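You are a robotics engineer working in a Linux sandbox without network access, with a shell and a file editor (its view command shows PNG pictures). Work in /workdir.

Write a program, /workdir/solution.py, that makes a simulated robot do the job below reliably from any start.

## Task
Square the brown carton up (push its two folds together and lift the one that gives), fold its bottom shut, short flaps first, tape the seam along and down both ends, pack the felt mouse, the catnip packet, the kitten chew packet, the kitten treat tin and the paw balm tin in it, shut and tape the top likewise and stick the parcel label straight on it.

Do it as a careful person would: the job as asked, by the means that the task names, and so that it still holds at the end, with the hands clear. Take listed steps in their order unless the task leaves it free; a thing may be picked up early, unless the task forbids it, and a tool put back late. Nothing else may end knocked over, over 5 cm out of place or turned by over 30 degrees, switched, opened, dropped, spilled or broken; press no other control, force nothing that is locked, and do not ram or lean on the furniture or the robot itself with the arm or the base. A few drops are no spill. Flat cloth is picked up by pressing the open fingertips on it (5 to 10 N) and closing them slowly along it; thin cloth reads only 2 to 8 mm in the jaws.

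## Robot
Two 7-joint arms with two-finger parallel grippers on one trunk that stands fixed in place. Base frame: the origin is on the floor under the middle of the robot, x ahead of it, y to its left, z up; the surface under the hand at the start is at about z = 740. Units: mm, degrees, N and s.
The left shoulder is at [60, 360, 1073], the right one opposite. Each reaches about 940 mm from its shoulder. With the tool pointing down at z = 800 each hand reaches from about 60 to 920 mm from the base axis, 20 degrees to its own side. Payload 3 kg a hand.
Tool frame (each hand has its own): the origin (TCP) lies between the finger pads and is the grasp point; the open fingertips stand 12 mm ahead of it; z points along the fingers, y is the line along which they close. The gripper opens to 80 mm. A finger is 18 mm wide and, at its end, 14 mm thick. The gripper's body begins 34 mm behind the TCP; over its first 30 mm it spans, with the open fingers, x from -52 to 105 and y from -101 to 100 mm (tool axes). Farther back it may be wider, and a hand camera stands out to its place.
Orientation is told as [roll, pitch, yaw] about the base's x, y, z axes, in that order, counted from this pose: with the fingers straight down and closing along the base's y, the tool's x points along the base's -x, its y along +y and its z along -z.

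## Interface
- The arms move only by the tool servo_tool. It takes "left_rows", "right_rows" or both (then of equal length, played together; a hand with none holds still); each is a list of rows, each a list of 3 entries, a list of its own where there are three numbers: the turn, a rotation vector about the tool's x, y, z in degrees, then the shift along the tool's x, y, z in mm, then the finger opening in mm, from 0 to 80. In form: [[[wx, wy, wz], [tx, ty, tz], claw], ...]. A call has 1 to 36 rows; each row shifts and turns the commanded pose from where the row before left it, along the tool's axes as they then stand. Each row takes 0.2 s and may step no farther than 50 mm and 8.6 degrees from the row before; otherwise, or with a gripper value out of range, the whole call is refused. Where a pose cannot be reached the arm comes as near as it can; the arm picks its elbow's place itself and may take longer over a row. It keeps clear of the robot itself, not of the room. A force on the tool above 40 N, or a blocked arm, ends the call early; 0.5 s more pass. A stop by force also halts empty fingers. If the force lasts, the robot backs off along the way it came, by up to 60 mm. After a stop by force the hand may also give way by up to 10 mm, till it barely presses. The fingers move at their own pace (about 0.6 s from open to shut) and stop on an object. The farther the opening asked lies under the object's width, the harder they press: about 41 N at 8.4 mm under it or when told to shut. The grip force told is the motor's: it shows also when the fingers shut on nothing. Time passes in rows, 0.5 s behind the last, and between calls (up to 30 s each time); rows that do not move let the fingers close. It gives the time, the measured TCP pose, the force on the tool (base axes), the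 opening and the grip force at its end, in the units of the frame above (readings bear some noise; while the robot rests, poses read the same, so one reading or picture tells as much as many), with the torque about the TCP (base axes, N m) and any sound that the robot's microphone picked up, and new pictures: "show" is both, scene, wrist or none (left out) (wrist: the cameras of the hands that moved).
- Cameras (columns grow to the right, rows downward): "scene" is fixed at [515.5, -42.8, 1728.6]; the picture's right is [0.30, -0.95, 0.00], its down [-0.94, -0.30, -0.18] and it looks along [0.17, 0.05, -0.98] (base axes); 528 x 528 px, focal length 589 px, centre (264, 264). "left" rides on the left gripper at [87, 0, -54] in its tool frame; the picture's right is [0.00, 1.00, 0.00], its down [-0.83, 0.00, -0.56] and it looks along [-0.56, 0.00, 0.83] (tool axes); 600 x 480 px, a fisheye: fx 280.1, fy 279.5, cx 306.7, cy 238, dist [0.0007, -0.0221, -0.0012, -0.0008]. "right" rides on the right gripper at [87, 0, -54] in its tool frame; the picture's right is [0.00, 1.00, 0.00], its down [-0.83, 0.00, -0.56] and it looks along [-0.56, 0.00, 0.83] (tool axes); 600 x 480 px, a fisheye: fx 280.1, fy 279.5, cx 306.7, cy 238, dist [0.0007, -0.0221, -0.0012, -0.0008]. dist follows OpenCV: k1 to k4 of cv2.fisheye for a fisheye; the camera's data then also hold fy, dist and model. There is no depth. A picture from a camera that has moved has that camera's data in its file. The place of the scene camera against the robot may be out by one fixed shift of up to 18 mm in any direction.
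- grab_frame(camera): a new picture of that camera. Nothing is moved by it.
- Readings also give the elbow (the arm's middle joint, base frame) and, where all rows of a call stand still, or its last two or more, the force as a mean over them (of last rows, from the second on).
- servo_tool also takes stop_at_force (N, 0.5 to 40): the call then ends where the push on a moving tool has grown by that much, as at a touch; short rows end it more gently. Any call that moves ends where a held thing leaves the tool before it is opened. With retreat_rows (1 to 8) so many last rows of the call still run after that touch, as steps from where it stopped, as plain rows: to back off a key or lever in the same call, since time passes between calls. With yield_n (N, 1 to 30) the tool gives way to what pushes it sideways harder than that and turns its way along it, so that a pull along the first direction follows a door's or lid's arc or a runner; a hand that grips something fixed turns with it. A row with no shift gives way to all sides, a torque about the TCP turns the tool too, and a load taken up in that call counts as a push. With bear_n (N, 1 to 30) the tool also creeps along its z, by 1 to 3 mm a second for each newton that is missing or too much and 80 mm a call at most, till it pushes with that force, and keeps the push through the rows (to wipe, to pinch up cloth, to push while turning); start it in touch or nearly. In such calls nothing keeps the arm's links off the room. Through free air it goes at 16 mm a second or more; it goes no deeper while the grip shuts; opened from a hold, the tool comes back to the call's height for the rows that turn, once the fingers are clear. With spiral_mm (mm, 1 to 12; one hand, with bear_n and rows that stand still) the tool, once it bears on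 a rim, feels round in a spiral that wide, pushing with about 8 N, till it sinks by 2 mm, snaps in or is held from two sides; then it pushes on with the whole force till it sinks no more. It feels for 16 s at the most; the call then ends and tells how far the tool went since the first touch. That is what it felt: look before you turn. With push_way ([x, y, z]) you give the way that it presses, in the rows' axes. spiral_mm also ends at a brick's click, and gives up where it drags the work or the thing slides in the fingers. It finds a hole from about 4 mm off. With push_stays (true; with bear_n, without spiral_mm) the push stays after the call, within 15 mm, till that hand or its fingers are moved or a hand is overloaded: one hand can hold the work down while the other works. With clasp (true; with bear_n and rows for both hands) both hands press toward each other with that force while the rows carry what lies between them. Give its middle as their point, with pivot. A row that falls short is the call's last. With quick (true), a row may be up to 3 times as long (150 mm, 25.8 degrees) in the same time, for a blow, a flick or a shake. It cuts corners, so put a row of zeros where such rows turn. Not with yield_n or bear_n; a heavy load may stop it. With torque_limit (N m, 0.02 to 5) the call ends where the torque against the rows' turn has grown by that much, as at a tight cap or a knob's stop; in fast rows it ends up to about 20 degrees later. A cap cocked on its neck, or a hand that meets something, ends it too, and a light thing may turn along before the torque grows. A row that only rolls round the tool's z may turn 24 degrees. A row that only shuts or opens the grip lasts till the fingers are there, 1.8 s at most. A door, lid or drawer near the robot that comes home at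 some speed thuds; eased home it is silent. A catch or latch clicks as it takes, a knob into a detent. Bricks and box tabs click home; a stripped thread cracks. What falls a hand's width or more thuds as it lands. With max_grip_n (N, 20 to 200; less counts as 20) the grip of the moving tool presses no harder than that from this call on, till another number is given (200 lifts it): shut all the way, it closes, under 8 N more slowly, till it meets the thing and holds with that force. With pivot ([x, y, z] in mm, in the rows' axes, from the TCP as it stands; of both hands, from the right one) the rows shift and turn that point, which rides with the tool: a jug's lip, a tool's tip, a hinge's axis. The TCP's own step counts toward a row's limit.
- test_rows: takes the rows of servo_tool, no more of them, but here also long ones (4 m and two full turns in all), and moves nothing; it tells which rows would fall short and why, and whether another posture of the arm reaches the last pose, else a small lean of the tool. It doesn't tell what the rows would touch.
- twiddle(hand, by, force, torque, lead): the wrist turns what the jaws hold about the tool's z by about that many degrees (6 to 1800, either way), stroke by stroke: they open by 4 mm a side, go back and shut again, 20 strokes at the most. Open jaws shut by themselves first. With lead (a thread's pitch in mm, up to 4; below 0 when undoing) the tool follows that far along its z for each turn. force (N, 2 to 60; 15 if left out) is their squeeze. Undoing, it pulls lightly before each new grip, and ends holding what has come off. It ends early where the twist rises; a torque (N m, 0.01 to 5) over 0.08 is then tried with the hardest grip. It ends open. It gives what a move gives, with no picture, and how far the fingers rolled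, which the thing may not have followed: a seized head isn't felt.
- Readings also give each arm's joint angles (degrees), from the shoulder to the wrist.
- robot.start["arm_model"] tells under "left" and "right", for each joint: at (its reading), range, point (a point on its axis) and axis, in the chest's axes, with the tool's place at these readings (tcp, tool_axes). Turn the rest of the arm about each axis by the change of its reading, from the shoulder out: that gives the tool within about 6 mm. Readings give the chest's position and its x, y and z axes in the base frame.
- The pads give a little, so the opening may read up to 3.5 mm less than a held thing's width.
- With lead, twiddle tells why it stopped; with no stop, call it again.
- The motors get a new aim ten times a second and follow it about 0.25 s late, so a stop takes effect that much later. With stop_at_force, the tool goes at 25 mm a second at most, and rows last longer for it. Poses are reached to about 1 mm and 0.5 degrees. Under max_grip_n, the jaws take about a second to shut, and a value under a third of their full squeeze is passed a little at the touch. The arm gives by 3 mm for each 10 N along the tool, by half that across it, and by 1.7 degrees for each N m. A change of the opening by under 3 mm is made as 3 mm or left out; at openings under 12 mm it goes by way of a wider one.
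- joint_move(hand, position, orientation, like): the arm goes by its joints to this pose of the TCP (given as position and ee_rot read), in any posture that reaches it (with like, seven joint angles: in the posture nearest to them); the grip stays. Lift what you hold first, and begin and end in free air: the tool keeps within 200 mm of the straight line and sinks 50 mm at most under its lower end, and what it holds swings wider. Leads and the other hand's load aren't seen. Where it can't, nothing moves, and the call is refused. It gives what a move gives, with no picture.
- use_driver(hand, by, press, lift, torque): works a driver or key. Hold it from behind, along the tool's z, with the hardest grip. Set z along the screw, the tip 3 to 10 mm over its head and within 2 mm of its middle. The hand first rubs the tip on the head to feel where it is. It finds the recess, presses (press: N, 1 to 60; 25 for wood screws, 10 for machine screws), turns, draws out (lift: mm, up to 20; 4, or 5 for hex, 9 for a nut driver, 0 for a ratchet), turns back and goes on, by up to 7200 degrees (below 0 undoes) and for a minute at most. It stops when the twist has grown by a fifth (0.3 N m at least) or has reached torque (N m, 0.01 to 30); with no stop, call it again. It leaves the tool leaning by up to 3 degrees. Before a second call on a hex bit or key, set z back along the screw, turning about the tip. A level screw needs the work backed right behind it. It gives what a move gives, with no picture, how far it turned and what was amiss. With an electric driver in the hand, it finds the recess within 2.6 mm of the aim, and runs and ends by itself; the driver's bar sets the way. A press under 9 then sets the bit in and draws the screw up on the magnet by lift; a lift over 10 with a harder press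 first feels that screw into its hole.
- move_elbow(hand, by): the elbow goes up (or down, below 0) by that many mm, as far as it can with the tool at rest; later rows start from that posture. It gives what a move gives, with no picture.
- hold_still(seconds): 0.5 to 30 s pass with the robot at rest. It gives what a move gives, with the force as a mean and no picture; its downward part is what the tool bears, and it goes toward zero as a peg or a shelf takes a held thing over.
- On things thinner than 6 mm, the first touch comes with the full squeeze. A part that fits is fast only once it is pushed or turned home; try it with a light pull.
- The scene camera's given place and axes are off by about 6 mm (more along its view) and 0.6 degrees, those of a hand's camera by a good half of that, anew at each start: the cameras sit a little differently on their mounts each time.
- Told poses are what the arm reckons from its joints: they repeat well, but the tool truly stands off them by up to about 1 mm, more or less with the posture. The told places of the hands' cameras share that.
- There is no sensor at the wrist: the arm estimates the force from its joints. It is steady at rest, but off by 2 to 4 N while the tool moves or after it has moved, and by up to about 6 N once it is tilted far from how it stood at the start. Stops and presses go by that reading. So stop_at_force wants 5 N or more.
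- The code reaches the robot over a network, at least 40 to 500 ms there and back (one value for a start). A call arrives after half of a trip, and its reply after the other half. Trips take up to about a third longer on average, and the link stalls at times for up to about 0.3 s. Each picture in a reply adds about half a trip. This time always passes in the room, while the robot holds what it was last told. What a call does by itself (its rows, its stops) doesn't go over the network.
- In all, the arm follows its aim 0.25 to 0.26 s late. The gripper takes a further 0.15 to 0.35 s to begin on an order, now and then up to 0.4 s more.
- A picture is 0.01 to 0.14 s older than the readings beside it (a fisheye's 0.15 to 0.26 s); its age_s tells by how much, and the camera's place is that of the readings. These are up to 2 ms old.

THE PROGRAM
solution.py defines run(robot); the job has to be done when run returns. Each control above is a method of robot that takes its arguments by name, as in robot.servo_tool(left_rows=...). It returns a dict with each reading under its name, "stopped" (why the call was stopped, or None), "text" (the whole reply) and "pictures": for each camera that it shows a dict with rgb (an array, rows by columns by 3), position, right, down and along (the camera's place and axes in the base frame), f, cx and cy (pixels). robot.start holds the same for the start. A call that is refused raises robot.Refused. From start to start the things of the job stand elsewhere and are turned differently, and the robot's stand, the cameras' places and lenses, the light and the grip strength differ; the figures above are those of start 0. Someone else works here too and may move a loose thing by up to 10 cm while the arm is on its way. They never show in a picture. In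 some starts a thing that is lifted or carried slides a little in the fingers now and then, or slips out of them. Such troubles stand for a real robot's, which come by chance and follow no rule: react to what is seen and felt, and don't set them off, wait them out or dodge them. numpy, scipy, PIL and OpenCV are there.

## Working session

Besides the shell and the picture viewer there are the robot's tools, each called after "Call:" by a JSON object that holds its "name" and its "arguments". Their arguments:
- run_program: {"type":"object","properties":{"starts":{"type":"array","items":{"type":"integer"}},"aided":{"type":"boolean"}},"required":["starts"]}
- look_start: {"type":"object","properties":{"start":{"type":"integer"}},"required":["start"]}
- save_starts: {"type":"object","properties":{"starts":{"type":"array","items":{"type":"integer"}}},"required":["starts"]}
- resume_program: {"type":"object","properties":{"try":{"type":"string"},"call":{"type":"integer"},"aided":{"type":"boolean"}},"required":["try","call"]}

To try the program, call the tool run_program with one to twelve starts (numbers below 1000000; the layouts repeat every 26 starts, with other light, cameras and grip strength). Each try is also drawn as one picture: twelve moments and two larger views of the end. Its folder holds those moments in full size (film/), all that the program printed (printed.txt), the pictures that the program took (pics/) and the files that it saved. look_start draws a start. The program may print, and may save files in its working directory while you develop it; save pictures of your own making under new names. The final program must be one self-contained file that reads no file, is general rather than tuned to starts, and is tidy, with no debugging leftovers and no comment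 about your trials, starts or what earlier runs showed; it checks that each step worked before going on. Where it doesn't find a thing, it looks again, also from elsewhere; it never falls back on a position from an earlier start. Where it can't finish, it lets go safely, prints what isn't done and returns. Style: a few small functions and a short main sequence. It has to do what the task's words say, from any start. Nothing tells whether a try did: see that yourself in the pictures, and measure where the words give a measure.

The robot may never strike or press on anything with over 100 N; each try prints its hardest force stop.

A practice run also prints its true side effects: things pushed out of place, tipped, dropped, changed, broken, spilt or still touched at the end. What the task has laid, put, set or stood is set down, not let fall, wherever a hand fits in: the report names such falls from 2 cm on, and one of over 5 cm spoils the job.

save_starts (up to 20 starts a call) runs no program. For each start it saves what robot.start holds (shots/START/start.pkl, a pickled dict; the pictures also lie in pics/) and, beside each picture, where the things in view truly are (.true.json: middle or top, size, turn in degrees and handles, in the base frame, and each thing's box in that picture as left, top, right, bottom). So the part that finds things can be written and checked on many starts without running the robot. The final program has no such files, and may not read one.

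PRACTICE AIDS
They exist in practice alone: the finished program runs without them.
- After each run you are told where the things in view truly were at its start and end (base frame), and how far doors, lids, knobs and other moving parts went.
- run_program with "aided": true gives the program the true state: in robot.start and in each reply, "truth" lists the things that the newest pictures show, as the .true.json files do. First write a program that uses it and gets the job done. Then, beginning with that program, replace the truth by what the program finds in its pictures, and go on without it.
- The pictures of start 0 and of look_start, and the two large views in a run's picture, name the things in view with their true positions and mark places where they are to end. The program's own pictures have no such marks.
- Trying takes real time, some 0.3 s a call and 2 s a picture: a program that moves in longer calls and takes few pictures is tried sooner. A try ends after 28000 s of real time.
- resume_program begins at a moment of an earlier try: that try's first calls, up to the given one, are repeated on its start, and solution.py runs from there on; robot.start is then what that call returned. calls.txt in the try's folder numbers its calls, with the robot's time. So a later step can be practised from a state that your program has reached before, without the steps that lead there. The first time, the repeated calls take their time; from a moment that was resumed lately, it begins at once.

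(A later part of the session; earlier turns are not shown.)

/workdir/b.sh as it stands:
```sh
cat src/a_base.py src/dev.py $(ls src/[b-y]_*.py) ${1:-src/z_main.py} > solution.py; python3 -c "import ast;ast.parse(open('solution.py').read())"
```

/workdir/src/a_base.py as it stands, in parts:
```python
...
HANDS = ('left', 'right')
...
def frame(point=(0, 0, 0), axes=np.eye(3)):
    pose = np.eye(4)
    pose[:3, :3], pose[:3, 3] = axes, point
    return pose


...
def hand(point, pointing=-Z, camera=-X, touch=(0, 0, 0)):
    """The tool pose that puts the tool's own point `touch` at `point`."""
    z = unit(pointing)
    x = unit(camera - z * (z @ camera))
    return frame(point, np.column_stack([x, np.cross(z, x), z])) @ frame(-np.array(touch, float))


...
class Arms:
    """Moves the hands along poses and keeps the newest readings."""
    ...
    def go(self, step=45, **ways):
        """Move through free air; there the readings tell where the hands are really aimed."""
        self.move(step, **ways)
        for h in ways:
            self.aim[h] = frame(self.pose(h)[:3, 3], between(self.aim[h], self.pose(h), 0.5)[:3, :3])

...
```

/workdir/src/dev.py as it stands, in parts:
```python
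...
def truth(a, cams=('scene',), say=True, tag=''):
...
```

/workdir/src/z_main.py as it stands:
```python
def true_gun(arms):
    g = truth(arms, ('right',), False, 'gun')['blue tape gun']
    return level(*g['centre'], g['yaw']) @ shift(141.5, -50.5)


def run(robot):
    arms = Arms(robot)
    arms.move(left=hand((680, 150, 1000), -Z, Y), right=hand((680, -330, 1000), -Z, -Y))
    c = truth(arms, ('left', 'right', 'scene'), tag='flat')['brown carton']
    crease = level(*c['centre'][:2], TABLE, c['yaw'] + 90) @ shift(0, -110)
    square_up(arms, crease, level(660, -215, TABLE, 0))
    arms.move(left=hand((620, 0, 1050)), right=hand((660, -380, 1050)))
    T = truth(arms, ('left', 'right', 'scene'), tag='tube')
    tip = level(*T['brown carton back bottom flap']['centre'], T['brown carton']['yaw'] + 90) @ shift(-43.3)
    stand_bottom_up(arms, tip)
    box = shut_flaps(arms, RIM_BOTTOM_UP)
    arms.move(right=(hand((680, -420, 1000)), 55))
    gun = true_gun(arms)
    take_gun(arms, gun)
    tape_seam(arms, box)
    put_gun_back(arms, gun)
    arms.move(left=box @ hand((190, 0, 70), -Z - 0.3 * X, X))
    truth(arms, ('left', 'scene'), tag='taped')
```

View /workdir/v/a.png

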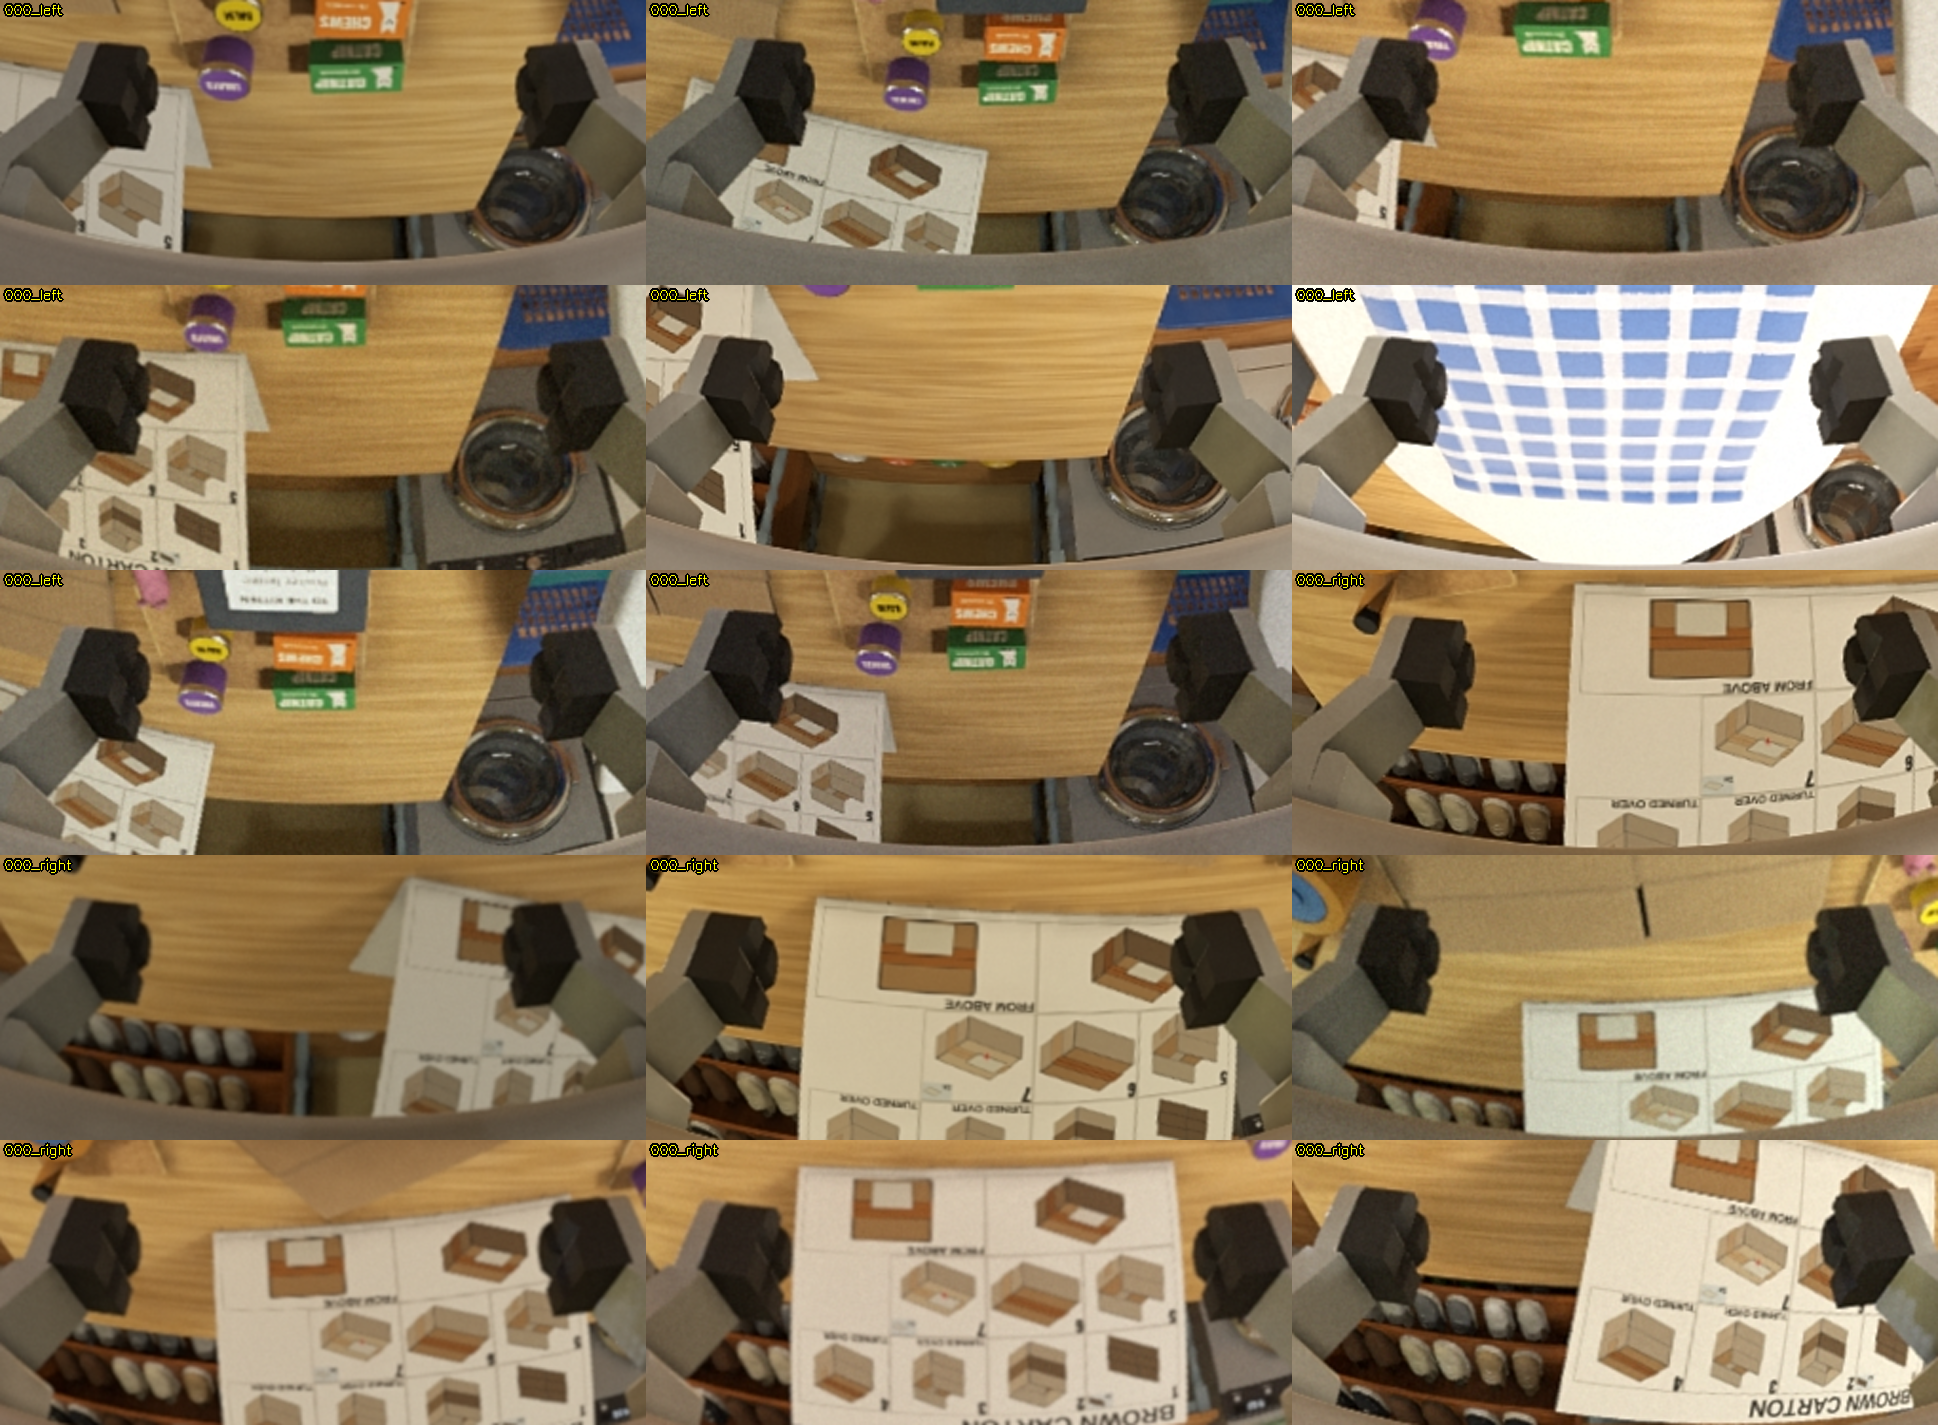

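```bash
cd /workdir && cat > t_main.py <<'E'
def run(robot):
    arms = Arms(robot)
    arms.go(**{h: frame((*arms.aim[h][:2, 3], 1060), arms.aim[h][:3, :3]) for h in HANDS})
    arms.go(left=hand((610, 297, 1000)), right=hand((700, -420, 980)))
    truth(arms, ('left', 'right', 'scene'), False, 'first')
    arms.go(left=hand((770, 250, 980)), right=hand((680, -330, 1000), -Z, -Y))
    truth(arms, ('left', 'right'), False, 'second')
    arms.go(left=hand((680, 130, 1020), -Z, Y), right=hand((680, -200, 1020), -Z, -Y))
    truth(arms, ('left', 'right'), False, 'third')
    arms.go(left=hand((500, 350, 1100), X, Y) if False else hand((560, 300, 1060), -Z, Y))
E
sh b.sh t_main.py
```

```text
(no output)
```

Call:
{"name": "run_program", "arguments": {"starts": [27,28,29,30,31,32,33,34,35,36,37,38], "aided": true}}

```text
start 27: the program ran to its end; ended at 13 s after 12 calls; force stops 0; side effects: none; picture: runs/069_start27/film.png
truly, at the start (base frame, mm): brown carton middle [667.0, 25.0, 742.0], turned -110.0 degrees; felt mouse middle [661.0, 223.0, 762.0], turned 0.0 degrees; brown carton inside top [630.0, 39.0, 828.0], turned -110.0 degrees; catnip packet middle [836.0, 363.0, 766.0], turned -88.0 degrees; kitten chew packet middle [752.0, 365.0, 767.0], turned -93.0 degrees; kitten treat tin middle [836.0, 243.0, 771.0], turned -90.0 degrees; paw balm tin middle [756.0, 265.0, 764.0], turned -90.0 degrees; parcel label middle [583.0, 347.0, 825.0], turned -90.0 degrees; label feeder middle [609.0, 347.0, 787.0], turned -90.0 degrees; brown carton back bottom flap middle [525.0, -103.0, 752.0], turned to 0.0 degrees (shut 90.0, open 0.0); brown carton back wall middle [608.0, -134.0, 752.0], turned to 178.0 degrees (shut 90.0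, open 0.0); brown carton right bottom flap middle [520.0, -128.0, 745.0], turned to -0.0 degrees (shut 90.0, open 0.0); brown carton back top flap middle [691.0, -165.0, 752.0], turned to 0.0 degrees (shut 90.0, open 0.0); brown carton front bottom flap middle [584.0, 56.0, 742.0], turned to 0.0 degrees (shut 90.0, open 0.0); brown carton left bottom flap middle [596.0, 78.0, 749.0], turned to 0.0 degrees (shut 90.0, open 0.0); brown carton left wall middle [676.0, 49.0, 749.0], turned to 2.0 degrees (shut 90.0, open 0.0)
truly, at the end (base frame, mm): brown carton middle [667.0, 25.0, 742.0], turned -110.0 degrees; felt mouse middle [661.0, 223.0, 762.0], turned 0.0 degrees; brown carton inside top [630.0, 39.0, 828.0], turned -110.0 degrees; catnip packet middle [836.0, 363.0, 766.0], turned -88.0 degrees; kitten chew packet middle [752.0, 365.0, 767.0], turned -93.0 degrees; kitten treat tin middle [836.0, 243.0, 771.0], turned -90.0 degrees; paw balm tin middle [756.0, 265.0, 764.0], turned -90.0 degrees; parcel label middle [583.0, 347.0, 825.0], turned -90.0 degrees; brown carton back top flap middle [691.0, -165.0, 752.0], turned to 0.0 degrees (shut 90.0, open 0.0); label feeder middle [609.0, 347.0, 787.0], turned -90.0 degrees; brown carton back wall middle [608.0, -134.0, 752.0], turned to 178.0 degrees (shut 90.0, open 0.0); blue tape gun middle [687.0, -361.0, 779.0], turned 4.0 degrees; tape gun board middle [692.0, -360.0, 745.0], turned -88.0 degrees; brown carton back bottom flap middle [525.0, -103.0, 752.0], turned to 0.0 degrees (shut 90.0, open 0.0); goods board middle [700.0, 305.0, 745.0], turned -90.0 degrees; brown carton front top flap middle [750.0, -5.0, 742.0], turned to 0.0 degrees (shut 90.0, open 0.0)
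truly, parts that move: brown carton back bottom flap turns from 90 (shut) to 0 (open) degrees: 0 at the start, 0 to 0 on the way, 0 at the end; brown carton back wall turns from 90 (shut) to 0 (open) degrees: 178 at the start, 178 to 178 on the way, 178 at the end; brown carton right bottom flap turns from 90 (shut) to 0 (open) degrees: -0 at the start, -0 to -0 on the way, -0 at the end; brown carton back top flap turns from 90 (shut) to 0 (open) degrees: 0 at the start, 0 to 0 on the way, 0 at the end; brown carton front bottom flap turns from 90 (shut) to 0 (open) degrees: 0 at the start, 0 to 0 on the way, 0 at the end; brown carton left bottom flap turns from 90 (shut) to 0 (open) degrees: 0 at the start, 0 to 0 on the way, 0 at the end; brown carton left wall turns from 90 (shut) to 0 (open) degrees: 2 at the start, 2 to 2 on the way, 2 at the end; brown carton right top flap turns from 90 (shut) to 0 (open) degrees: -0 at the start, -0 to -0 on the way, -0 at the end

start 28: the program ran to its end; ended at 16 s after 12 calls; force stops 0; side effects: none; picture: runs/069_start28/film.png
truly, at the start (base frame, mm): brown carton middle [713.0, -43.0, 742.0], turned -108.0 degrees; felt mouse middle [664.0, 127.0, 762.0], turned -1.0 degrees; brown carton inside top [676.0, -31.0, 828.0], turned -108.0 degrees; catnip packet middle [841.0, 265.0, 766.0], turned -89.0 degrees; kitten chew packet middle [757.0, 268.0, 767.0], turned -94.0 degrees; kitten treat tin middle [839.0, 145.0, 771.0], turned -91.0 degrees; paw balm tin middle [760.0, 168.0, 764.0], turned -91.0 degrees; parcel label middle [587.0, 252.0, 825.0], turned -91.0 degrees; brown carton back wall middle [661.0, -205.0, 752.0], turned to 178.0 degrees (shut 90.0, open 0.0);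 brown carton back bottom flap middle [577.0, -178.0, 752.0], turned to 0.0 degrees (shut 90.0, open 0.0); brown carton right bottom flap middle [573.0, -203.0, 745.0], turned to -0.0 degrees (shut 90.0, open 0.0); brown carton back top flap middle [746.0, -232.0, 752.0], turned to 0.0 degrees (shut 90.0, open 0.0); blue tape gun middle [687.0, -432.0, 779.0], turned 1.0 degrees; label feeder middle [613.0, 251.0, 787.0], turned -91.0 degrees; tape gun board middle [692.0, -431.0, 745.0], turned -91.0 degrees; brown carton front bottom flap middle [629.0, -16.0, 742.0], turned to 0.0 degrees (shut 90.0, open 0.0)
truly, at the end (base frame, mm): brown carton middle [713.0, -43.0, 742.0], turned -108.0 degrees; felt mouse middle [664.0, 127.0, 762.0], turned -1.0 degrees; brown carton inside top [676.0, -31.0, 828.0], turned -108.0 degrees; catnip packet middle [841.0, 265.0, 766.0], turned -89.0 degrees; kitten chew packet middle [757.0, 268.0, 767.0], turned -94.0 degrees; kitten treat tin middle [839.0, 145.0, 771.0], turned -91.0 degrees; paw balm tin middle [760.0, 168.0, 764.0], turned -91.0 degrees; parcel label middle [587.0, 252.0, 825.0], turned -91.0 degrees; brown carton back wall middle [661.0, -205.0, 752.0], turned to 178.0 degrees (shut 90.0, open 0.0); brown carton back top flap middle [746.0, -232.0, 752.0], turned to 0.0 degrees (shut 90.0, open 0.0); label feeder middle [613.0, 251.0, 787.0], turned -91.0 degrees; brown carton back bottom flap middle [577.0, -178.0, 752.0], turned to 0.0 degrees (shut 90.0, open 0.0); brown carton front top flap middle [798.0, -70.0, 742.0], turned to 0.0 degrees (shut 90.0, open 0.0); brown carton left wall middle [721.0, -19.0, 749.0], turned to 2.0 degrees (shut 90.0, open 0.0); blue tape gun middle [687.0, -432.0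, 779.0], turned 1.0 degrees; brown carton left top flap middle [802.0, -45.0, 749.0], turned to 0.0 degrees (shut 90.0, open 0.0)
truly, parts that move: brown carton back wall turns from 90 (shut) to 0 (open) degrees: 178 at the start, 178 to 178 on the way, 178 at the end; brown carton back bottom flap turns from 90 (shut) to 0 (open) degrees: 0 at the start, 0 to 0 on the way, 0 at the end; brown carton right bottom flap turns from 90 (shut) to 0 (open) degrees: -0 at the start, -0 to -0 on the way, -0 at the end; brown carton back top flap turns from 90 (shut) to 0 (open) degrees: 0 at the start, 0 to 0 on the way, 0 at the end; brown carton front bottom flap turns from 90 (shut) to 0 (open) degrees: 0 at the start, 0 to 0 on the way, 0 at the end; brown carton left bottom flap turns from 90 (shut) to 0 (open) degrees: 0 at the start, 0 to 0 on the way, 0 at the end; brown carton right top flap turns from 90 (shut) to 0 (open) degrees: -0 at the start, -0 to -0 on the way, -0 at the end; brown carton right wall turns from 90 (shut) to 0 (open) degrees: 2 at the start, 2 to 2 on the way, 2 at the end

start 29: the program ran to its end; ended at 15 s after 12 calls; force stops 0; side effects: none; picture: runs/069_start29/film.png
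truly, at the start (base frame, mm): brown carton middle [673.0, -16.0, 742.0], turned -83.0 degrees; felt mouse middle [661.0, 173.0, 762.0], turned 0.0 degrees; brown carton inside top [634.0, -21.0, 828.0], turned -83.0 degrees; catnip packet middle [836.0, 313.0, 766.0], turned -88.0 degrees; kitten chew packet middle [752.0, 315.0, 767.0], turned -93.0 degrees; kitten treat tin middle [836.0, 193.0, 771.0], turned -90.0 degrees; paw balm tin middle [756.0, 215.0, 764.0], turned -90.0 degrees; parcel label middle [583.0, 297.0, 825.0], turned -90.0 degrees; label feeder middle [609.0, 297.0, 787.0], turned -90.0 degrees; brown carton back bottom flap middle [606.0, -196.0, 752.0], turned to 0.0 degrees (shut 90.0, open 0.0); brown carton right bottom flap middle [613.0, -220.0, 745.0], turned to -0.0 degrees (shut 90.0, open 0.0); brown carton back wall middle [694.0, -185.0, 752.0], turned to 178.0 degrees (shut 90.0, open 0.0); brown carton front bottom flap middle [585.0, -27.0, 742.0], turned to 0.0 degrees (shut 90.0, open 0.0); blue tape gun middle [669.0, -387.0, 779.0], turned 9.0 degrees; brown carton left bottom flap middle [585.0, -2.0, 749.0], turned to 0.0 degrees (shut 90.0, open 0.0); goods board middle [700.0, 255.0, 745.0], turned -90.0 degrees
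truly, at the end (base frame, mm): brown carton middle [673.0, -16.0, 742.0], turned -83.0 degrees; felt mouse middle [661.0, 173.0, 762.0], turned 0.0 degrees; brown carton inside top [634.0, -21.0, 828.0], turned -83.0 degrees; catnip packet middle [836.0, 313.0, 766.0], turned -88.0 degrees; kitten chew packet middle [752.0, 315.0, 767.0], turned -93.0 degrees; kitten treat tin middle [836.0, 193.0, 771.0], turned -90.0 degrees; paw balm tin middle [756.0, 215.0, 764.0], turned -90.0 degrees; parcel label middle [583.0, 297.0, 825.0], turned -90.0 degrees; brown carton back wall middle [694.0, -185.0, 752.0], turned to 178.0 degrees (shut 90.0, open 0.0); label feeder middle [609.0, 297.0, 787.0], turned -90.0 degrees; brown carton back bottom flap middle [606.0, -196.0, 752.0], turned to 0.0 degrees (shut 90.0, open 0.0); brown carton right bottom flap middle [613.0, -220.0, 745.0], turned to -0.0 degrees (shut 90.0, open 0.0); brown carton back top flap middle [782.0, -174.0, 752.0], turned to 0.0 degrees (shut 90.0, open 0.0); blue tape gun middle [669.0, -387.0, 779.0], turned 9.0 degrees; tape gun board middle [673.0, -385.0, 745.0], turned -83.0 degrees; brown carton front bottom flap middle [585.0, -27.0, 742.0], turned to 0.0 degrees (shut 90.0, open 0.0)
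truly, parts that move: brown carton back bottom flap turns from 90 (shut) to 0 (open) degrees: 0 at the start, 0 to 0 on the way, 0 at the end; brown carton right bottom flap turns from 90 (shut) to 0 (open) degrees: -0 at the start, -0 to -0 on the way, -0 at the end; brown carton back wall turns from 90 (shut) to 0 (open) degrees: 178 at the start, 178 to 178 on the way, 178 at the end; brown carton front bottom flap turns from 90 (shut) to 0 (open) degrees: 0 at the start, 0 to 0 on the way, 0 at the end; brown carton left bottom flap turns from 90 (shut) to 0 (open) degrees: 0 at the start, 0 to 0 on the way, 0 at the end; brown carton back top flap turns from 90 (shut) to 0 (open) degrees: 0 at the start, 0 to 0 on the way, 0 at the end; brown carton right wall turns from 90 (shut) to 0 (open) degrees: 2 at the start, 2 to 2 on the way, 2 at the end; brown carton right top flap turns from 90 (shut) to 0 (open) degrees: -0 at the start, -0 to -0 on the way, -0 at the end

start 30: the program ran to its end; ended at 14 s after 12 calls; force stops 0; side effects: none; picture: runs/069_start30/film.png
truly, at the start (base frame, mm): brown carton middle [627.0, -23.0, 742.0], turned -56.0 degrees; felt mouse middle [661.0, 173.0, 762.0], turned 0.0 degrees; brown carton inside top [594.0, -46.0, 828.0], turned -56.0 degrees; catnip packet middle [836.0, 313.0, 766.0], turned -88.0 degrees; kitten chew packet middle [752.0, 315.0, 767.0], turned -93.0 degrees; kitten treat tin middle [836.0, 193.0, 771.0], turned -90.0 degrees; paw balm tin middle [756.0, 215.0, 764.0], turned -90.0 degrees; parcel label middle [583.0, 297.0, 825.0], turned -90.0 degrees; label feeder middle [609.0, 297.0, 787.0], turned -90.0 degrees; brown carton back bottom flap middle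 [647.0, -214.0, 752.0], turned to 0.0 degrees (shut 90.0, open 0.0); brown carton right bottom flap middle [665.0, -233.0, 745.0], turned to -0.0 degrees (shut 90.0, open 0.0); brown carton back wall middle [721.0, -165.0, 752.0], turned to 178.0 degrees (shut 90.0, open 0.0); brown carton front bottom flap middle [553.0, -73.0, 742.0], turned to 0.0 degrees (shut 90.0, open 0.0); brown carton left bottom flap middle [542.0, -50.0, 749.0], turned to 0.0 degrees (shut 90.0, open 0.0); blue tape gun middle [665.0, -445.0, 779.0], turned 8.0 degrees; goods board middle [700.0, 255.0, 745.0], turned -90.0 degrees
truly, at the end (base frame, mm): felt mouse middle [661.0, 173.0, 762.0], turned 0.0 degrees; brown carton inside top [594.0, -46.0, 828.0], turned -56.0 degrees; catnip packet middle [836.0, 313.0, 766.0], turned -88.0 degrees; kitten chew packet middle [752.0, 315.0, 767.0], turned -93.0 degrees; kitten treat tin middle [836.0, 193.0, 771.0], turned -90.0 degrees; paw balm tin middle [756.0, 215.0, 764.0], turned -90.0 degrees; parcel label middle [583.0, 297.0, 825.0], turned -90.0 degrees; brown carton back bottom flap middle [647.0, -214.0, 752.0], turned to 0.0 degrees (shut 90.0, open 0.0); brown carton back wall middle [721.0, -165.0, 752.0], turned to 178.0 degrees (shut 90.0, open 0.0); brown carton right bottom flap middle [665.0, -233.0, 745.0], turned to -0.0 degrees (shut 90.0, open 0.0); label feeder middle [609.0, 297.0, 787.0], turned -90.0 degrees; brown carton back top flap middle [795.0, -115.0, 752.0], turned to 0.0 degrees (shut 90.0, open 0.0); brown carton front bottom flap middle [553.0, -73.0, 742.0], turned to 0.0 degrees (shut 90.0, open 0.0); brown carton left bottom flap middle [542.0, -50.0, 749.0], turned to 0.0 degrees (shut 90.0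, open 0.0); blue tape gun middle [665.0, -445.0, 779.0], turned 8.0 degrees; brown carton left wall middle [613.0, -3.0, 749.0], turned to 2.0 degrees (shut 90.0, open 0.0)
truly, parts that move: brown carton back bottom flap turns from 90 (shut) to 0 (open) degrees: 0 at the start, 0 to 0 on the way, 0 at the end; brown carton right bottom flap turns from 90 (shut) to 0 (open) degrees: -0 at the start, -0 to -0 on the way, -0 at the end; brown carton back wall turns from 90 (shut) to 0 (open) degrees: 178 at the start, 178 to 178 on the way, 178 at the end; brown carton front bottom flap turns from 90 (shut) to 0 (open) degrees: 0 at the start, 0 to 0 on the way, 0 at the end; brown carton left bottom flap turns from 90 (shut) to 0 (open) degrees: 0 at the start, 0 to 0 on the way, 0 at the end; brown carton back top flap turns from 90 (shut) to 0 (open) degrees: 0 at the start, 0 to 0 on the way, 0 at the end; brown carton left top flap turns from 90 (shut) to 0 (open) degrees: 0 at the start, 0 to 0 on the way, 0 at the end; brown carton front top flap turns from 90 (shut) to 0 (open) degrees: 0 at the start, 0 to 0 on the way, 0 at the end

start 31: the program ran to its end; ended at 12 s after 12 calls; force stops 0; side effects: none; picture: runs/069_start31/film.png
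truly, at the start (base frame, mm): brown carton middle [714.0, -48.0, 742.0], turned -81.0 degrees; felt mouse middle [717.0, 127.0, 762.0], turned 0.0 degrees; brown carton inside top [675.0, -54.0, 828.0], turned -81.0 degrees; catnip packet middle [892.0, 266.0, 766.0], turned -88.0 degrees; kitten chew packet middle [808.0, 268.0, 767.0], turned -93.0 degrees; kitten treat tin middle [892.0, 146.0, 771.0], turned -90.0 degrees; paw balm tin middle [812.0, 168.0, 764.0], turned -90.0 degrees; parcel label middle [639.0, 251.0, 825.0], turned -90.0 degrees; label feeder middle [665.0, 251.0, 787.0], turned -90.0 degrees; brown carton back bottom flap middle [652.0, -229.0, 752.0], turned to 0.0 degrees (shut 90.0, open 0.0); brown carton right bottom flap middle [660.0, -253.0, 745.0], turned to -0.0 degrees (shut 90.0, open 0.0); goods board middle [756.0, 208.0, 745.0], turned -90.0 degrees; brown carton back wall middle [740.0, -216.0, 752.0], turned to 178.0 degrees (shut 90.0, open 0.0); brown carton right wall middle [744.0, -241.0, 745.0], turned to 2.0 degrees (shut 90.0, open 0.0); brown carton back top flap middle [828.0, -202.0, 752.0], turned to 0.0 degrees (shut 90.0, open 0.0); brown carton front bottom flap middle [626.0, -61.0, 742.0], turned to 0.0 degrees (shut 90.0, open 0.0)
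truly, at the end (base frame, mm): brown carton middle [714.0, -48.0, 742.0], turned -81.0 degrees; felt mouse middle [717.0, 127.0, 762.0], turned 0.0 degrees; brown carton inside top [675.0, -54.0, 828.0], turned -81.0 degrees; catnip packet middle [892.0, 266.0, 766.0], turned -88.0 degrees; kitten chew packet middle [808.0, 268.0, 767.0], turned -93.0 degrees; kitten treat tin middle [892.0, 146.0, 771.0], turned -90.0 degrees; paw balm tin middle [812.0, 168.0, 764.0], turned -90.0 degrees; parcel label middle [639.0, 251.0, 825.0], turned -90.0 degrees; brown carton back bottom flap middle [652.0, -229.0, 752.0], turned to 0.0 degrees (shut 90.0, open 0.0); brown carton back wall middle [740.0, -216.0, 752.0], turned to 178.0 degrees (shut 90.0, open 0.0); brown carton right bottom flap middle [660.0, -253.0, 745.0], turned to -0.0 degrees (shut 90.0, open 0.0); brown carton right wall middle [744.0, -241.0, 745.0], turned to 2.0 degrees (shut 90.0, open 0.0); label feeder middle [665.0, 251.0, 787.0], turned -90.0 degrees; brown carton back top flap middle [828.0, -202.0, 752.0], turned to 0.0 degrees (shut 90.0, open 0.0); brown carton front bottom flap middle [626.0, -61.0, 742.0], turned to 0.0 degrees (shut 90.0, open 0.0); brown carton left bottom flap middle [626.0, -36.0, 749.0], turned to 0.0 degrees (shut 90.0, open 0.0)
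truly, parts that move: brown carton back bottom flap turns from 90 (shut) to 0 (open) degrees: 0 at the start, 0 to 0 on the way, 0 at the end; brown carton right bottom flap turns from 90 (shut) to 0 (open) degrees: -0 at the start, -0 to -0 on the way, -0 at the end; brown carton back wall turns from 90 (shut) to 0 (open) degrees: 178 at the start, 178 to 178 on the way, 178 at the end; brown carton right wall turns from 90 (shut) to 0 (open) degrees: 2 at the start, 2 to 2 on the way, 2 at the end; brown carton back top flap turns from 90 (shut) to 0 (open) degrees: 0 at the start, 0 to 0 on the way, 0 at the end; brown carton front bottom flap turns from 90 (shut) to 0 (open) degrees: 0 at the start, 0 to 0 on the way, 0 at the end; brown carton left wall turns from 90 (shut) to 0 (open) degrees: 2 at the start, 2 to 2 on the way, 2 at the end; brown carton left bottom flap turns from 90 (shut) to 0 (open) degrees: 0 at the start, 0 to 0 on the way, 0 at the end

start 32: the program ran to its end; ended at 17 s after 12 calls; force stops 0; side effects: none; picture: runs/069_start32/film.png
truly, at the start (base frame, mm): brown carton middle [720.0, 2.0, 742.0], turned -105.0 degrees; felt mouse middle [661.0, 173.0, 762.0], turned 0.0 degrees; brown carton inside top [681.0, 12.0, 828.0], turned -105.0 degrees; catnip packet middle [836.0, 313.0, 766.0], turned -88.0 degrees; kitten chew packet middle [752.0, 315.0, 767.0], turned -93.0 degrees; kitten treat tin middle [836.0, 193.0, 771.0], turned -90.0 degrees; paw balm tin middle [756.0, 215.0, 764.0], turned -90.0 degrees; parcel label middle [583.0, 297.0, 825.0], turned -90.0 degrees; label feeder middle [609.0, 297.0, 787.0], turned -90.0 degrees; brown carton back bottom flap middle [589.0, -139.0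, 752.0], turned to 0.0 degrees (shut 90.0, open 0.0); brown carton right bottom flap middle [587.0, -164.0, 745.0], turned to -0.0 degrees (shut 90.0, open 0.0); brown carton back wall middle [675.0, -162.0, 752.0], turned to 178.0 degrees (shut 90.0, open 0.0); brown carton back top flap middle [761.0, -185.0, 752.0], turned to 0.0 degrees (shut 90.0, open 0.0); brown carton front bottom flap middle [634.0, 25.0, 742.0], turned to 0.0 degrees (shut 90.0, open 0.0); brown carton left bottom flap middle [644.0, 48.0, 749.0], turned to 0.0 degrees (shut 90.0, open 0.0); blue tape gun middle [653.0, -383.0, 779.0], turned 3.0 degrees
truly, at the end (base frame, mm): brown carton middle [720.0, 2.0, 742.0], turned -105.0 degrees; felt mouse middle [661.0, 173.0, 762.0], turned 0.0 degrees; brown carton inside top [681.0, 12.0, 828.0], turned -105.0 degrees; catnip packet middle [836.0, 313.0, 766.0], turned -88.0 degrees; kitten chew packet middle [752.0, 315.0, 767.0], turned -93.0 degrees; kitten treat tin middle [836.0, 193.0, 771.0], turned -90.0 degrees; paw balm tin middle [756.0, 215.0, 764.0], turned -90.0 degrees; parcel label middle [583.0, 297.0, 825.0], turned -90.0 degrees; brown carton back wall middle [675.0, -162.0, 752.0], turned to 178.0 degrees (shut 90.0, open 0.0); label feeder middle [609.0, 297.0, 787.0], turned -90.0 degrees; brown carton back top flap middle [761.0, -185.0, 752.0], turned to 0.0 degrees (shut 90.0, open 0.0); brown carton back bottom flap middle [589.0, -139.0, 752.0], turned to 0.0 degrees (shut 90.0, open 0.0); blue tape gun middle [653.0, -383.0, 779.0], turned 3.0 degrees; tape gun board middle [657.0, -382.0, 745.0], turned -89.0 degrees; goods board middle [700.0, 255.0, 745.0], turned -90.0 degrees; brown carton front top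 flap middle [805.0, -21.0, 742.0], turned to 0.0 degrees (shut 90.0, open 0.0)
truly, parts that move: brown carton back bottom flap turns from 90 (shut) to 0 (open) degrees: 0 at the start, 0 to 0 on the way, 0 at the end; brown carton right bottom flap turns from 90 (shut) to 0 (open) degrees: -0 at the start, -0 to -0 on the way, -0 at the end; brown carton back wall turns from 90 (shut) to 0 (open) degrees: 178 at the start, 178 to 178 on the way, 178 at the end; brown carton back top flap turns from 90 (shut) to 0 (open) degrees: 0 at the start, 0 to 0 on the way, 0 at the end; brown carton front bottom flap turns from 90 (shut) to 0 (open) degrees: 0 at the start, 0 to 0 on the way, 0 at the end; brown carton left bottom flap turns from 90 (shut) to 0 (open) degrees: 0 at the start, 0 to 0 on the way, 0 at the end; brown carton right top flap turns from 90 (shut) to 0 (open) degrees: -0 at the start, -0 to -0 on the way, -0 at the end; brown carton right wall turns from 90 (shut) to 0 (open) degrees: 2 at the start, 2 to 2 on the way, 2 at the end

start 33: the program ran to its end; ended at 15 s after 12 calls; force stops 0; side effects: none; picture: runs/069_start33/film.png
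truly, at the start (base frame, mm): brown carton middle [706.0, 19.0, 742.0], turned -95.0 degrees; felt mouse middle [661.0, 223.0, 762.0], turned 0.0 degrees; brown carton inside top [666.0, 23.0, 828.0], turned -95.0 degrees; catnip packet middle [836.0, 363.0, 766.0], turned -88.0 degrees; kitten chew packet middle [752.0, 365.0, 767.0], turned -93.0 degrees; kitten treat tin middle [836.0, 243.0, 771.0], turned -90.0 degrees; paw balm tin middle [756.0, 265.0, 764.0], turned -90.0 degrees; parcel label middle [583.0, 347.0, 825.0], turned -90.0 degrees; brown carton back wall middle [692.0, -150.0, 752.0], turned to 178.0 degrees (shut 90.0, open 0.0); brown carton back bottom flap middle [603.0, -143.0, 752.0], turned to 0.0 degrees (shut 90.0, open 0.0); brown carton right bottom flap middle [605.0, -168.0, 745.0], turned to -0.0 degrees (shut 90.0, open 0.0); brown carton back top flap middle [781.0, -157.0, 752.0], turned to 0.0 degrees (shut 90.0, open 0.0); label feeder middle [609.0, 347.0, 787.0], turned -90.0 degrees; blue tape gun middle [671.0, -382.0, 779.0], turned -12.0 degrees; brown carton front bottom flap middle [617.0, 27.0, 742.0], turned to 0.0 degrees (shut 90.0, open 0.0); brown carton left wall middle [708.0, 44.0, 749.0], turned to 2.0 degrees (shut 90.0, open 0.0)
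truly, at the end (base frame, mm): brown carton middle [706.0, 19.0, 742.0], turned -95.0 degrees; felt mouse middle [661.0, 223.0, 762.0], turned 0.0 degrees; brown carton inside top [666.0, 23.0, 828.0], turned -95.0 degrees; catnip packet middle [836.0, 363.0, 766.0], turned -88.0 degrees; kitten chew packet middle [752.0, 365.0, 767.0], turned -93.0 degrees; kitten treat tin middle [836.0, 243.0, 771.0], turned -90.0 degrees; paw balm tin middle [756.0, 265.0, 764.0], turned -90.0 degrees; parcel label middle [583.0, 347.0, 825.0], turned -90.0 degrees; brown carton back wall middle [692.0, -150.0, 752.0], turned to 178.0 degrees (shut 90.0, open 0.0); label feeder middle [609.0, 347.0, 787.0], turned -90.0 degrees; brown carton back bottom flap middle [603.0, -143.0, 752.0], turned to 0.0 degrees (shut 90.0, open 0.0); brown carton back top flap middle [781.0, -157.0, 752.0], turned to 0.0 degrees (shut 90.0, open 0.0); blue tape gun middle [671.0, -382.0, 779.0], turned -12.0 degrees; tape gun board middle [675.0, -382.0, 745.0], turned -104.0 degrees; goods board middle [700.0, 305.0, 745.0], turned -90.0 degrees; brown carton front bottom flap middle [617.0, 27.0, 742.0], turned to 0.0 degrees (shut 90.0, open 0.0)
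truly, parts that move: brown carton back wall turns from 90 (shut) to 0 (open) degrees: 178 at the start, 178 to 178 on the way, 178 at the end; brown carton back bottom flap turns from 90 (shut) to 0 (open) degrees: 0 at the start, 0 to 0 on the way, 0 at the end; brown carton right bottom flap turns from 90 (shut) to 0 (open) degrees: -0 at the start, -0 to -0 on the way, -0 at the end; brown carton back top flap turns from 90 (shut) to 0 (open) degrees: 0 at the start, 0 to 0 on the way, 0 at the end; brown carton front bottom flap turns from 90 (shut) to 0 (open) degrees: 0 at the start, 0 to 0 on the way, 0 at the end; brown carton left wall turns from 90 (shut) to 0 (open) degrees: 2 at the start, 2 to 2 on the way, 2 at the end; brown carton left bottom flap turns from 90 (shut) to 0 (open) degrees: 0 at the start, 0 to 0 on the way, 0 at the end; brown carton right wall turns from 90 (shut) to 0 (open) degrees: 2 at the start, 2 to 2 on the way, 2 at the end

start 34: the program ran to its end; ended at 16 s after 12 calls; force stops 0; side effects: none; picture: runs/069_start34/film.png
truly, at the start (base frame, mm): brown carton middle [739.0, 27.0, 742.0], turned -111.0 degrees; felt mouse middle [711.0, 223.0, 762.0], turned 0.0 degrees; brown carton inside top [702.0, 41.0, 828.0], turned -111.0 degrees; catnip packet middle [886.0, 363.0, 766.0], turned -88.0 degrees; kitten chew packet middle [802.0, 365.0, 767.0], turned -93.0 degrees; kitten treat tin middle [886.0, 243.0, 771.0], turned -90.0 degrees; paw balm tin middle [806.0, 265.0, 764.0], turned -90.0 degrees; parcel label middle [633.0, 347.0, 825.0], turned -90.0 degrees; label feeder middle [659.0, 347.0, 787.0], turned -90.0 degrees; brown carton back bottom flap middle [596.0, -100.0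, 752.0], turned to 0.0 degrees (shut 90.0, open 0.0); brown carton right bottom flap middle [591.0, -125.0, 745.0], turned to -0.0 degrees (shut 90.0, open 0.0); goods board middle [750.0, 305.0, 745.0], turned -90.0 degrees; brown carton left bottom flap middle [669.0, 81.0, 749.0], turned to 0.0 degrees (shut 90.0, open 0.0); brown carton back wall middle [679.0, -132.0, 752.0], turned to 178.0 degrees (shut 90.0, open 0.0); brown carton front bottom flap middle [656.0, 59.0, 742.0], turned to 0.0 degrees (shut 90.0, open 0.0)
truly, at the end (base frame, mm): brown carton middle [739.0, 27.0, 742.0], turned -111.0 degrees; felt mouse middle [711.0, 223.0, 762.0], turned 0.0 degrees; brown carton inside top [702.0, 41.0, 828.0], turned -111.0 degrees; catnip packet middle [886.0, 363.0, 766.0], turned -88.0 degrees; kitten chew packet middle [802.0, 365.0, 767.0], turned -93.0 degrees; kitten treat tin middle [886.0, 243.0, 771.0], turned -90.0 degrees; paw balm tin middle [806.0, 265.0, 764.0], turned -90.0 degrees; parcel label middle [633.0, 347.0, 825.0], turned -90.0 degrees; brown carton back wall middle [679.0, -132.0, 752.0], turned to 178.0 degrees (shut 90.0, open 0.0); brown carton back top flap middle [762.0, -163.0, 752.0], turned to 0.0 degrees (shut 90.0, open 0.0); label feeder middle [659.0, 347.0, 787.0], turned -90.0 degrees; brown carton back bottom flap middle [596.0, -100.0, 752.0], turned to 0.0 degrees (shut 90.0, open 0.0); blue tape gun middle [831.0, -402.0, 779.0], turned 10.0 degrees; goods board middle [750.0, 305.0, 745.0], turned -90.0 degrees; brown carton front top flap middle [823.0, -4.0, 742.0], turned to 0.0 degrees (shut 90.0, open 0.0); tape gun board middle [835.0, -400.0, 745.0], turned -82.0 degrees
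truly, parts that move: brown carton back bottom flap turns from 90 (shut) to 0 (open) degrees: 0 at the start, 0 to 0 on the way, 0 at the end; brown carton right bottom flap turns from 90 (shut) to 0 (open) degrees: -0 at the start, -0 to -0 on the way, -0 at the end; brown carton left bottom flap turns from 90 (shut) to 0 (open) degrees: 0 at the start, 0 to 0 on the way, 0 at the end; brown carton back wall turns from 90 (shut) to 0 (open) degrees: 178 at the start, 178 to 178 on the way, 178 at the end; brown carton front bottom flap turns from 90 (shut) to 0 (open) degrees: 0 at the start, 0 to 0 on the way, 0 at the end; brown carton back top flap turns from 90 (shut) to 0 (open) degrees: 0 at the start, 0 to 0 on the way, 0 at the end; brown carton right top flap turns from 90 (shut) to 0 (open) degrees: -0 at the start, -0 to -0 on the way, -0 at the end; brown carton left wall turns from 90 (shut) to 0 (open) degrees: 2 at the start, 2 to 2 on the way, 2 at the end

start 35: the program ran to its end; ended at 20 s after 12 calls; force stops 0; side effects: none; picture: runs/069_start35/film.png
truly, at the start (base frame, mm): felt mouse middle [711.0, 223.0, 762.0], turned 0.0 degrees; brown carton inside top [691.0, 52.0, 828.0], turned -104.0 degrees; catnip packet middle [886.0, 363.0, 766.0], turned -88.0 degrees; kitten chew packet middle [802.0, 365.0, 767.0], turned -93.0 degrees; kitten treat tin middle [886.0, 243.0, 771.0], turned -90.0 degrees; paw balm tin middle [806.0, 265.0, 764.0], turned -90.0 degrees; parcel label middle [633.0, 347.0, 825.0], turned -90.0 degrees; brown carton back bottom flap middle [602.0, -101.0, 752.0], turned to 0.0 degrees (shut 90.0, open 0.0); brown carton right bottom flap middle [600.0, -126.0, 745.0],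 turned to -0.0 degrees (shut 90.0, open 0.0); label feeder middle [659.0, 347.0, 787.0], turned -90.0 degrees; brown carton back wall middle [689.0, -122.0, 752.0], turned to 178.0 degrees (shut 90.0, open 0.0); brown carton front bottom flap middle [643.0, 64.0, 742.0], turned to 0.0 degrees (shut 90.0, open 0.0); brown carton right wall middle [682.0, -147.0, 745.0], turned to 2.0 degrees (shut 90.0, open 0.0); brown carton left bottom flap middle [653.0, 87.0, 749.0], turned to 0.0 degrees (shut 90.0, open 0.0); goods board middle [750.0, 305.0, 745.0], turned -90.0 degrees; brown carton left wall middle [735.0, 67.0, 749.0], turned to 2.0 degrees (shut 90.0, open 0.0)
truly, at the end (base frame, mm): brown carton middle [729.0, 42.0, 742.0], turned -104.0 degrees; felt mouse middle [711.0, 223.0, 762.0], turned 0.0 degrees; brown carton inside top [691.0, 52.0, 828.0], turned -104.0 degrees; catnip packet middle [886.0, 363.0, 766.0], turned -88.0 degrees; kitten chew packet middle [802.0, 365.0, 767.0], turned -93.0 degrees; kitten treat tin middle [886.0, 243.0, 771.0], turned -90.0 degrees; paw balm tin middle [806.0, 265.0, 764.0], turned -90.0 degrees; parcel label middle [633.0, 347.0, 825.0], turned -90.0 degrees; brown carton back wall middle [689.0, -122.0, 752.0], turned to 178.0 degrees (shut 90.0, open 0.0); brown carton right wall middle [682.0, -147.0, 745.0], turned to 2.0 degrees (shut 90.0, open 0.0); brown carton right top flap middle [765.0, -167.0, 745.0], turned to -0.0 degrees (shut 90.0, open 0.0); brown carton back top flap middle [775.0, -144.0, 752.0], turned to 0.0 degrees (shut 90.0, open 0.0); brown carton right bottom flap middle [600.0, -126.0, 745.0], turned to -0.0 degrees (shut 90.0, open 0.0); brown carton back bottom flap middle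 [602.0, -101.0, 752.0], turned to 0.0 degrees (shut 90.0, open 0.0); label feeder middle [659.0, 347.0, 787.0], turned -90.0 degrees; blue tape gun middle [759.0, -402.0, 779.0], turned -2.0 degrees
truly, parts that move: brown carton back bottom flap turns from 90 (shut) to 0 (open) degrees: 0 at the start, 0 to 0 on the way, 0 at the end; brown carton right bottom flap turns from 90 (shut) to 0 (open) degrees: -0 at the start, -0 to -0 on the way, -0 at the end; brown carton back wall turns from 90 (shut) to 0 (open) degrees: 178 at the start, 178 to 178 on the way, 178 at the end; brown carton front bottom flap turns from 90 (shut) to 0 (open) degrees: 0 at the start, 0 to 0 on the way, 0 at the end; brown carton right wall turns from 90 (shut) to 0 (open) degrees: 2 at the start, 2 to 2 on the way, 2 at the end; brown carton left bottom flap turns from 90 (shut) to 0 (open) degrees: 0 at the start, 0 to 0 on the way, 0 at the end; brown carton left wall turns from 90 (shut) to 0 (open) degrees: 2 at the start, 2 to 2 on the way, 2 at the end; brown carton right top flap turns from 90 (shut) to 0 (open) degrees: -0 at the start, -0 to -0 on the way, -0 at the end

start 36: the program ran to its end; ended at 12 s after 12 calls; force stops 0; side effects: none; picture: runs/069_start36/film.png
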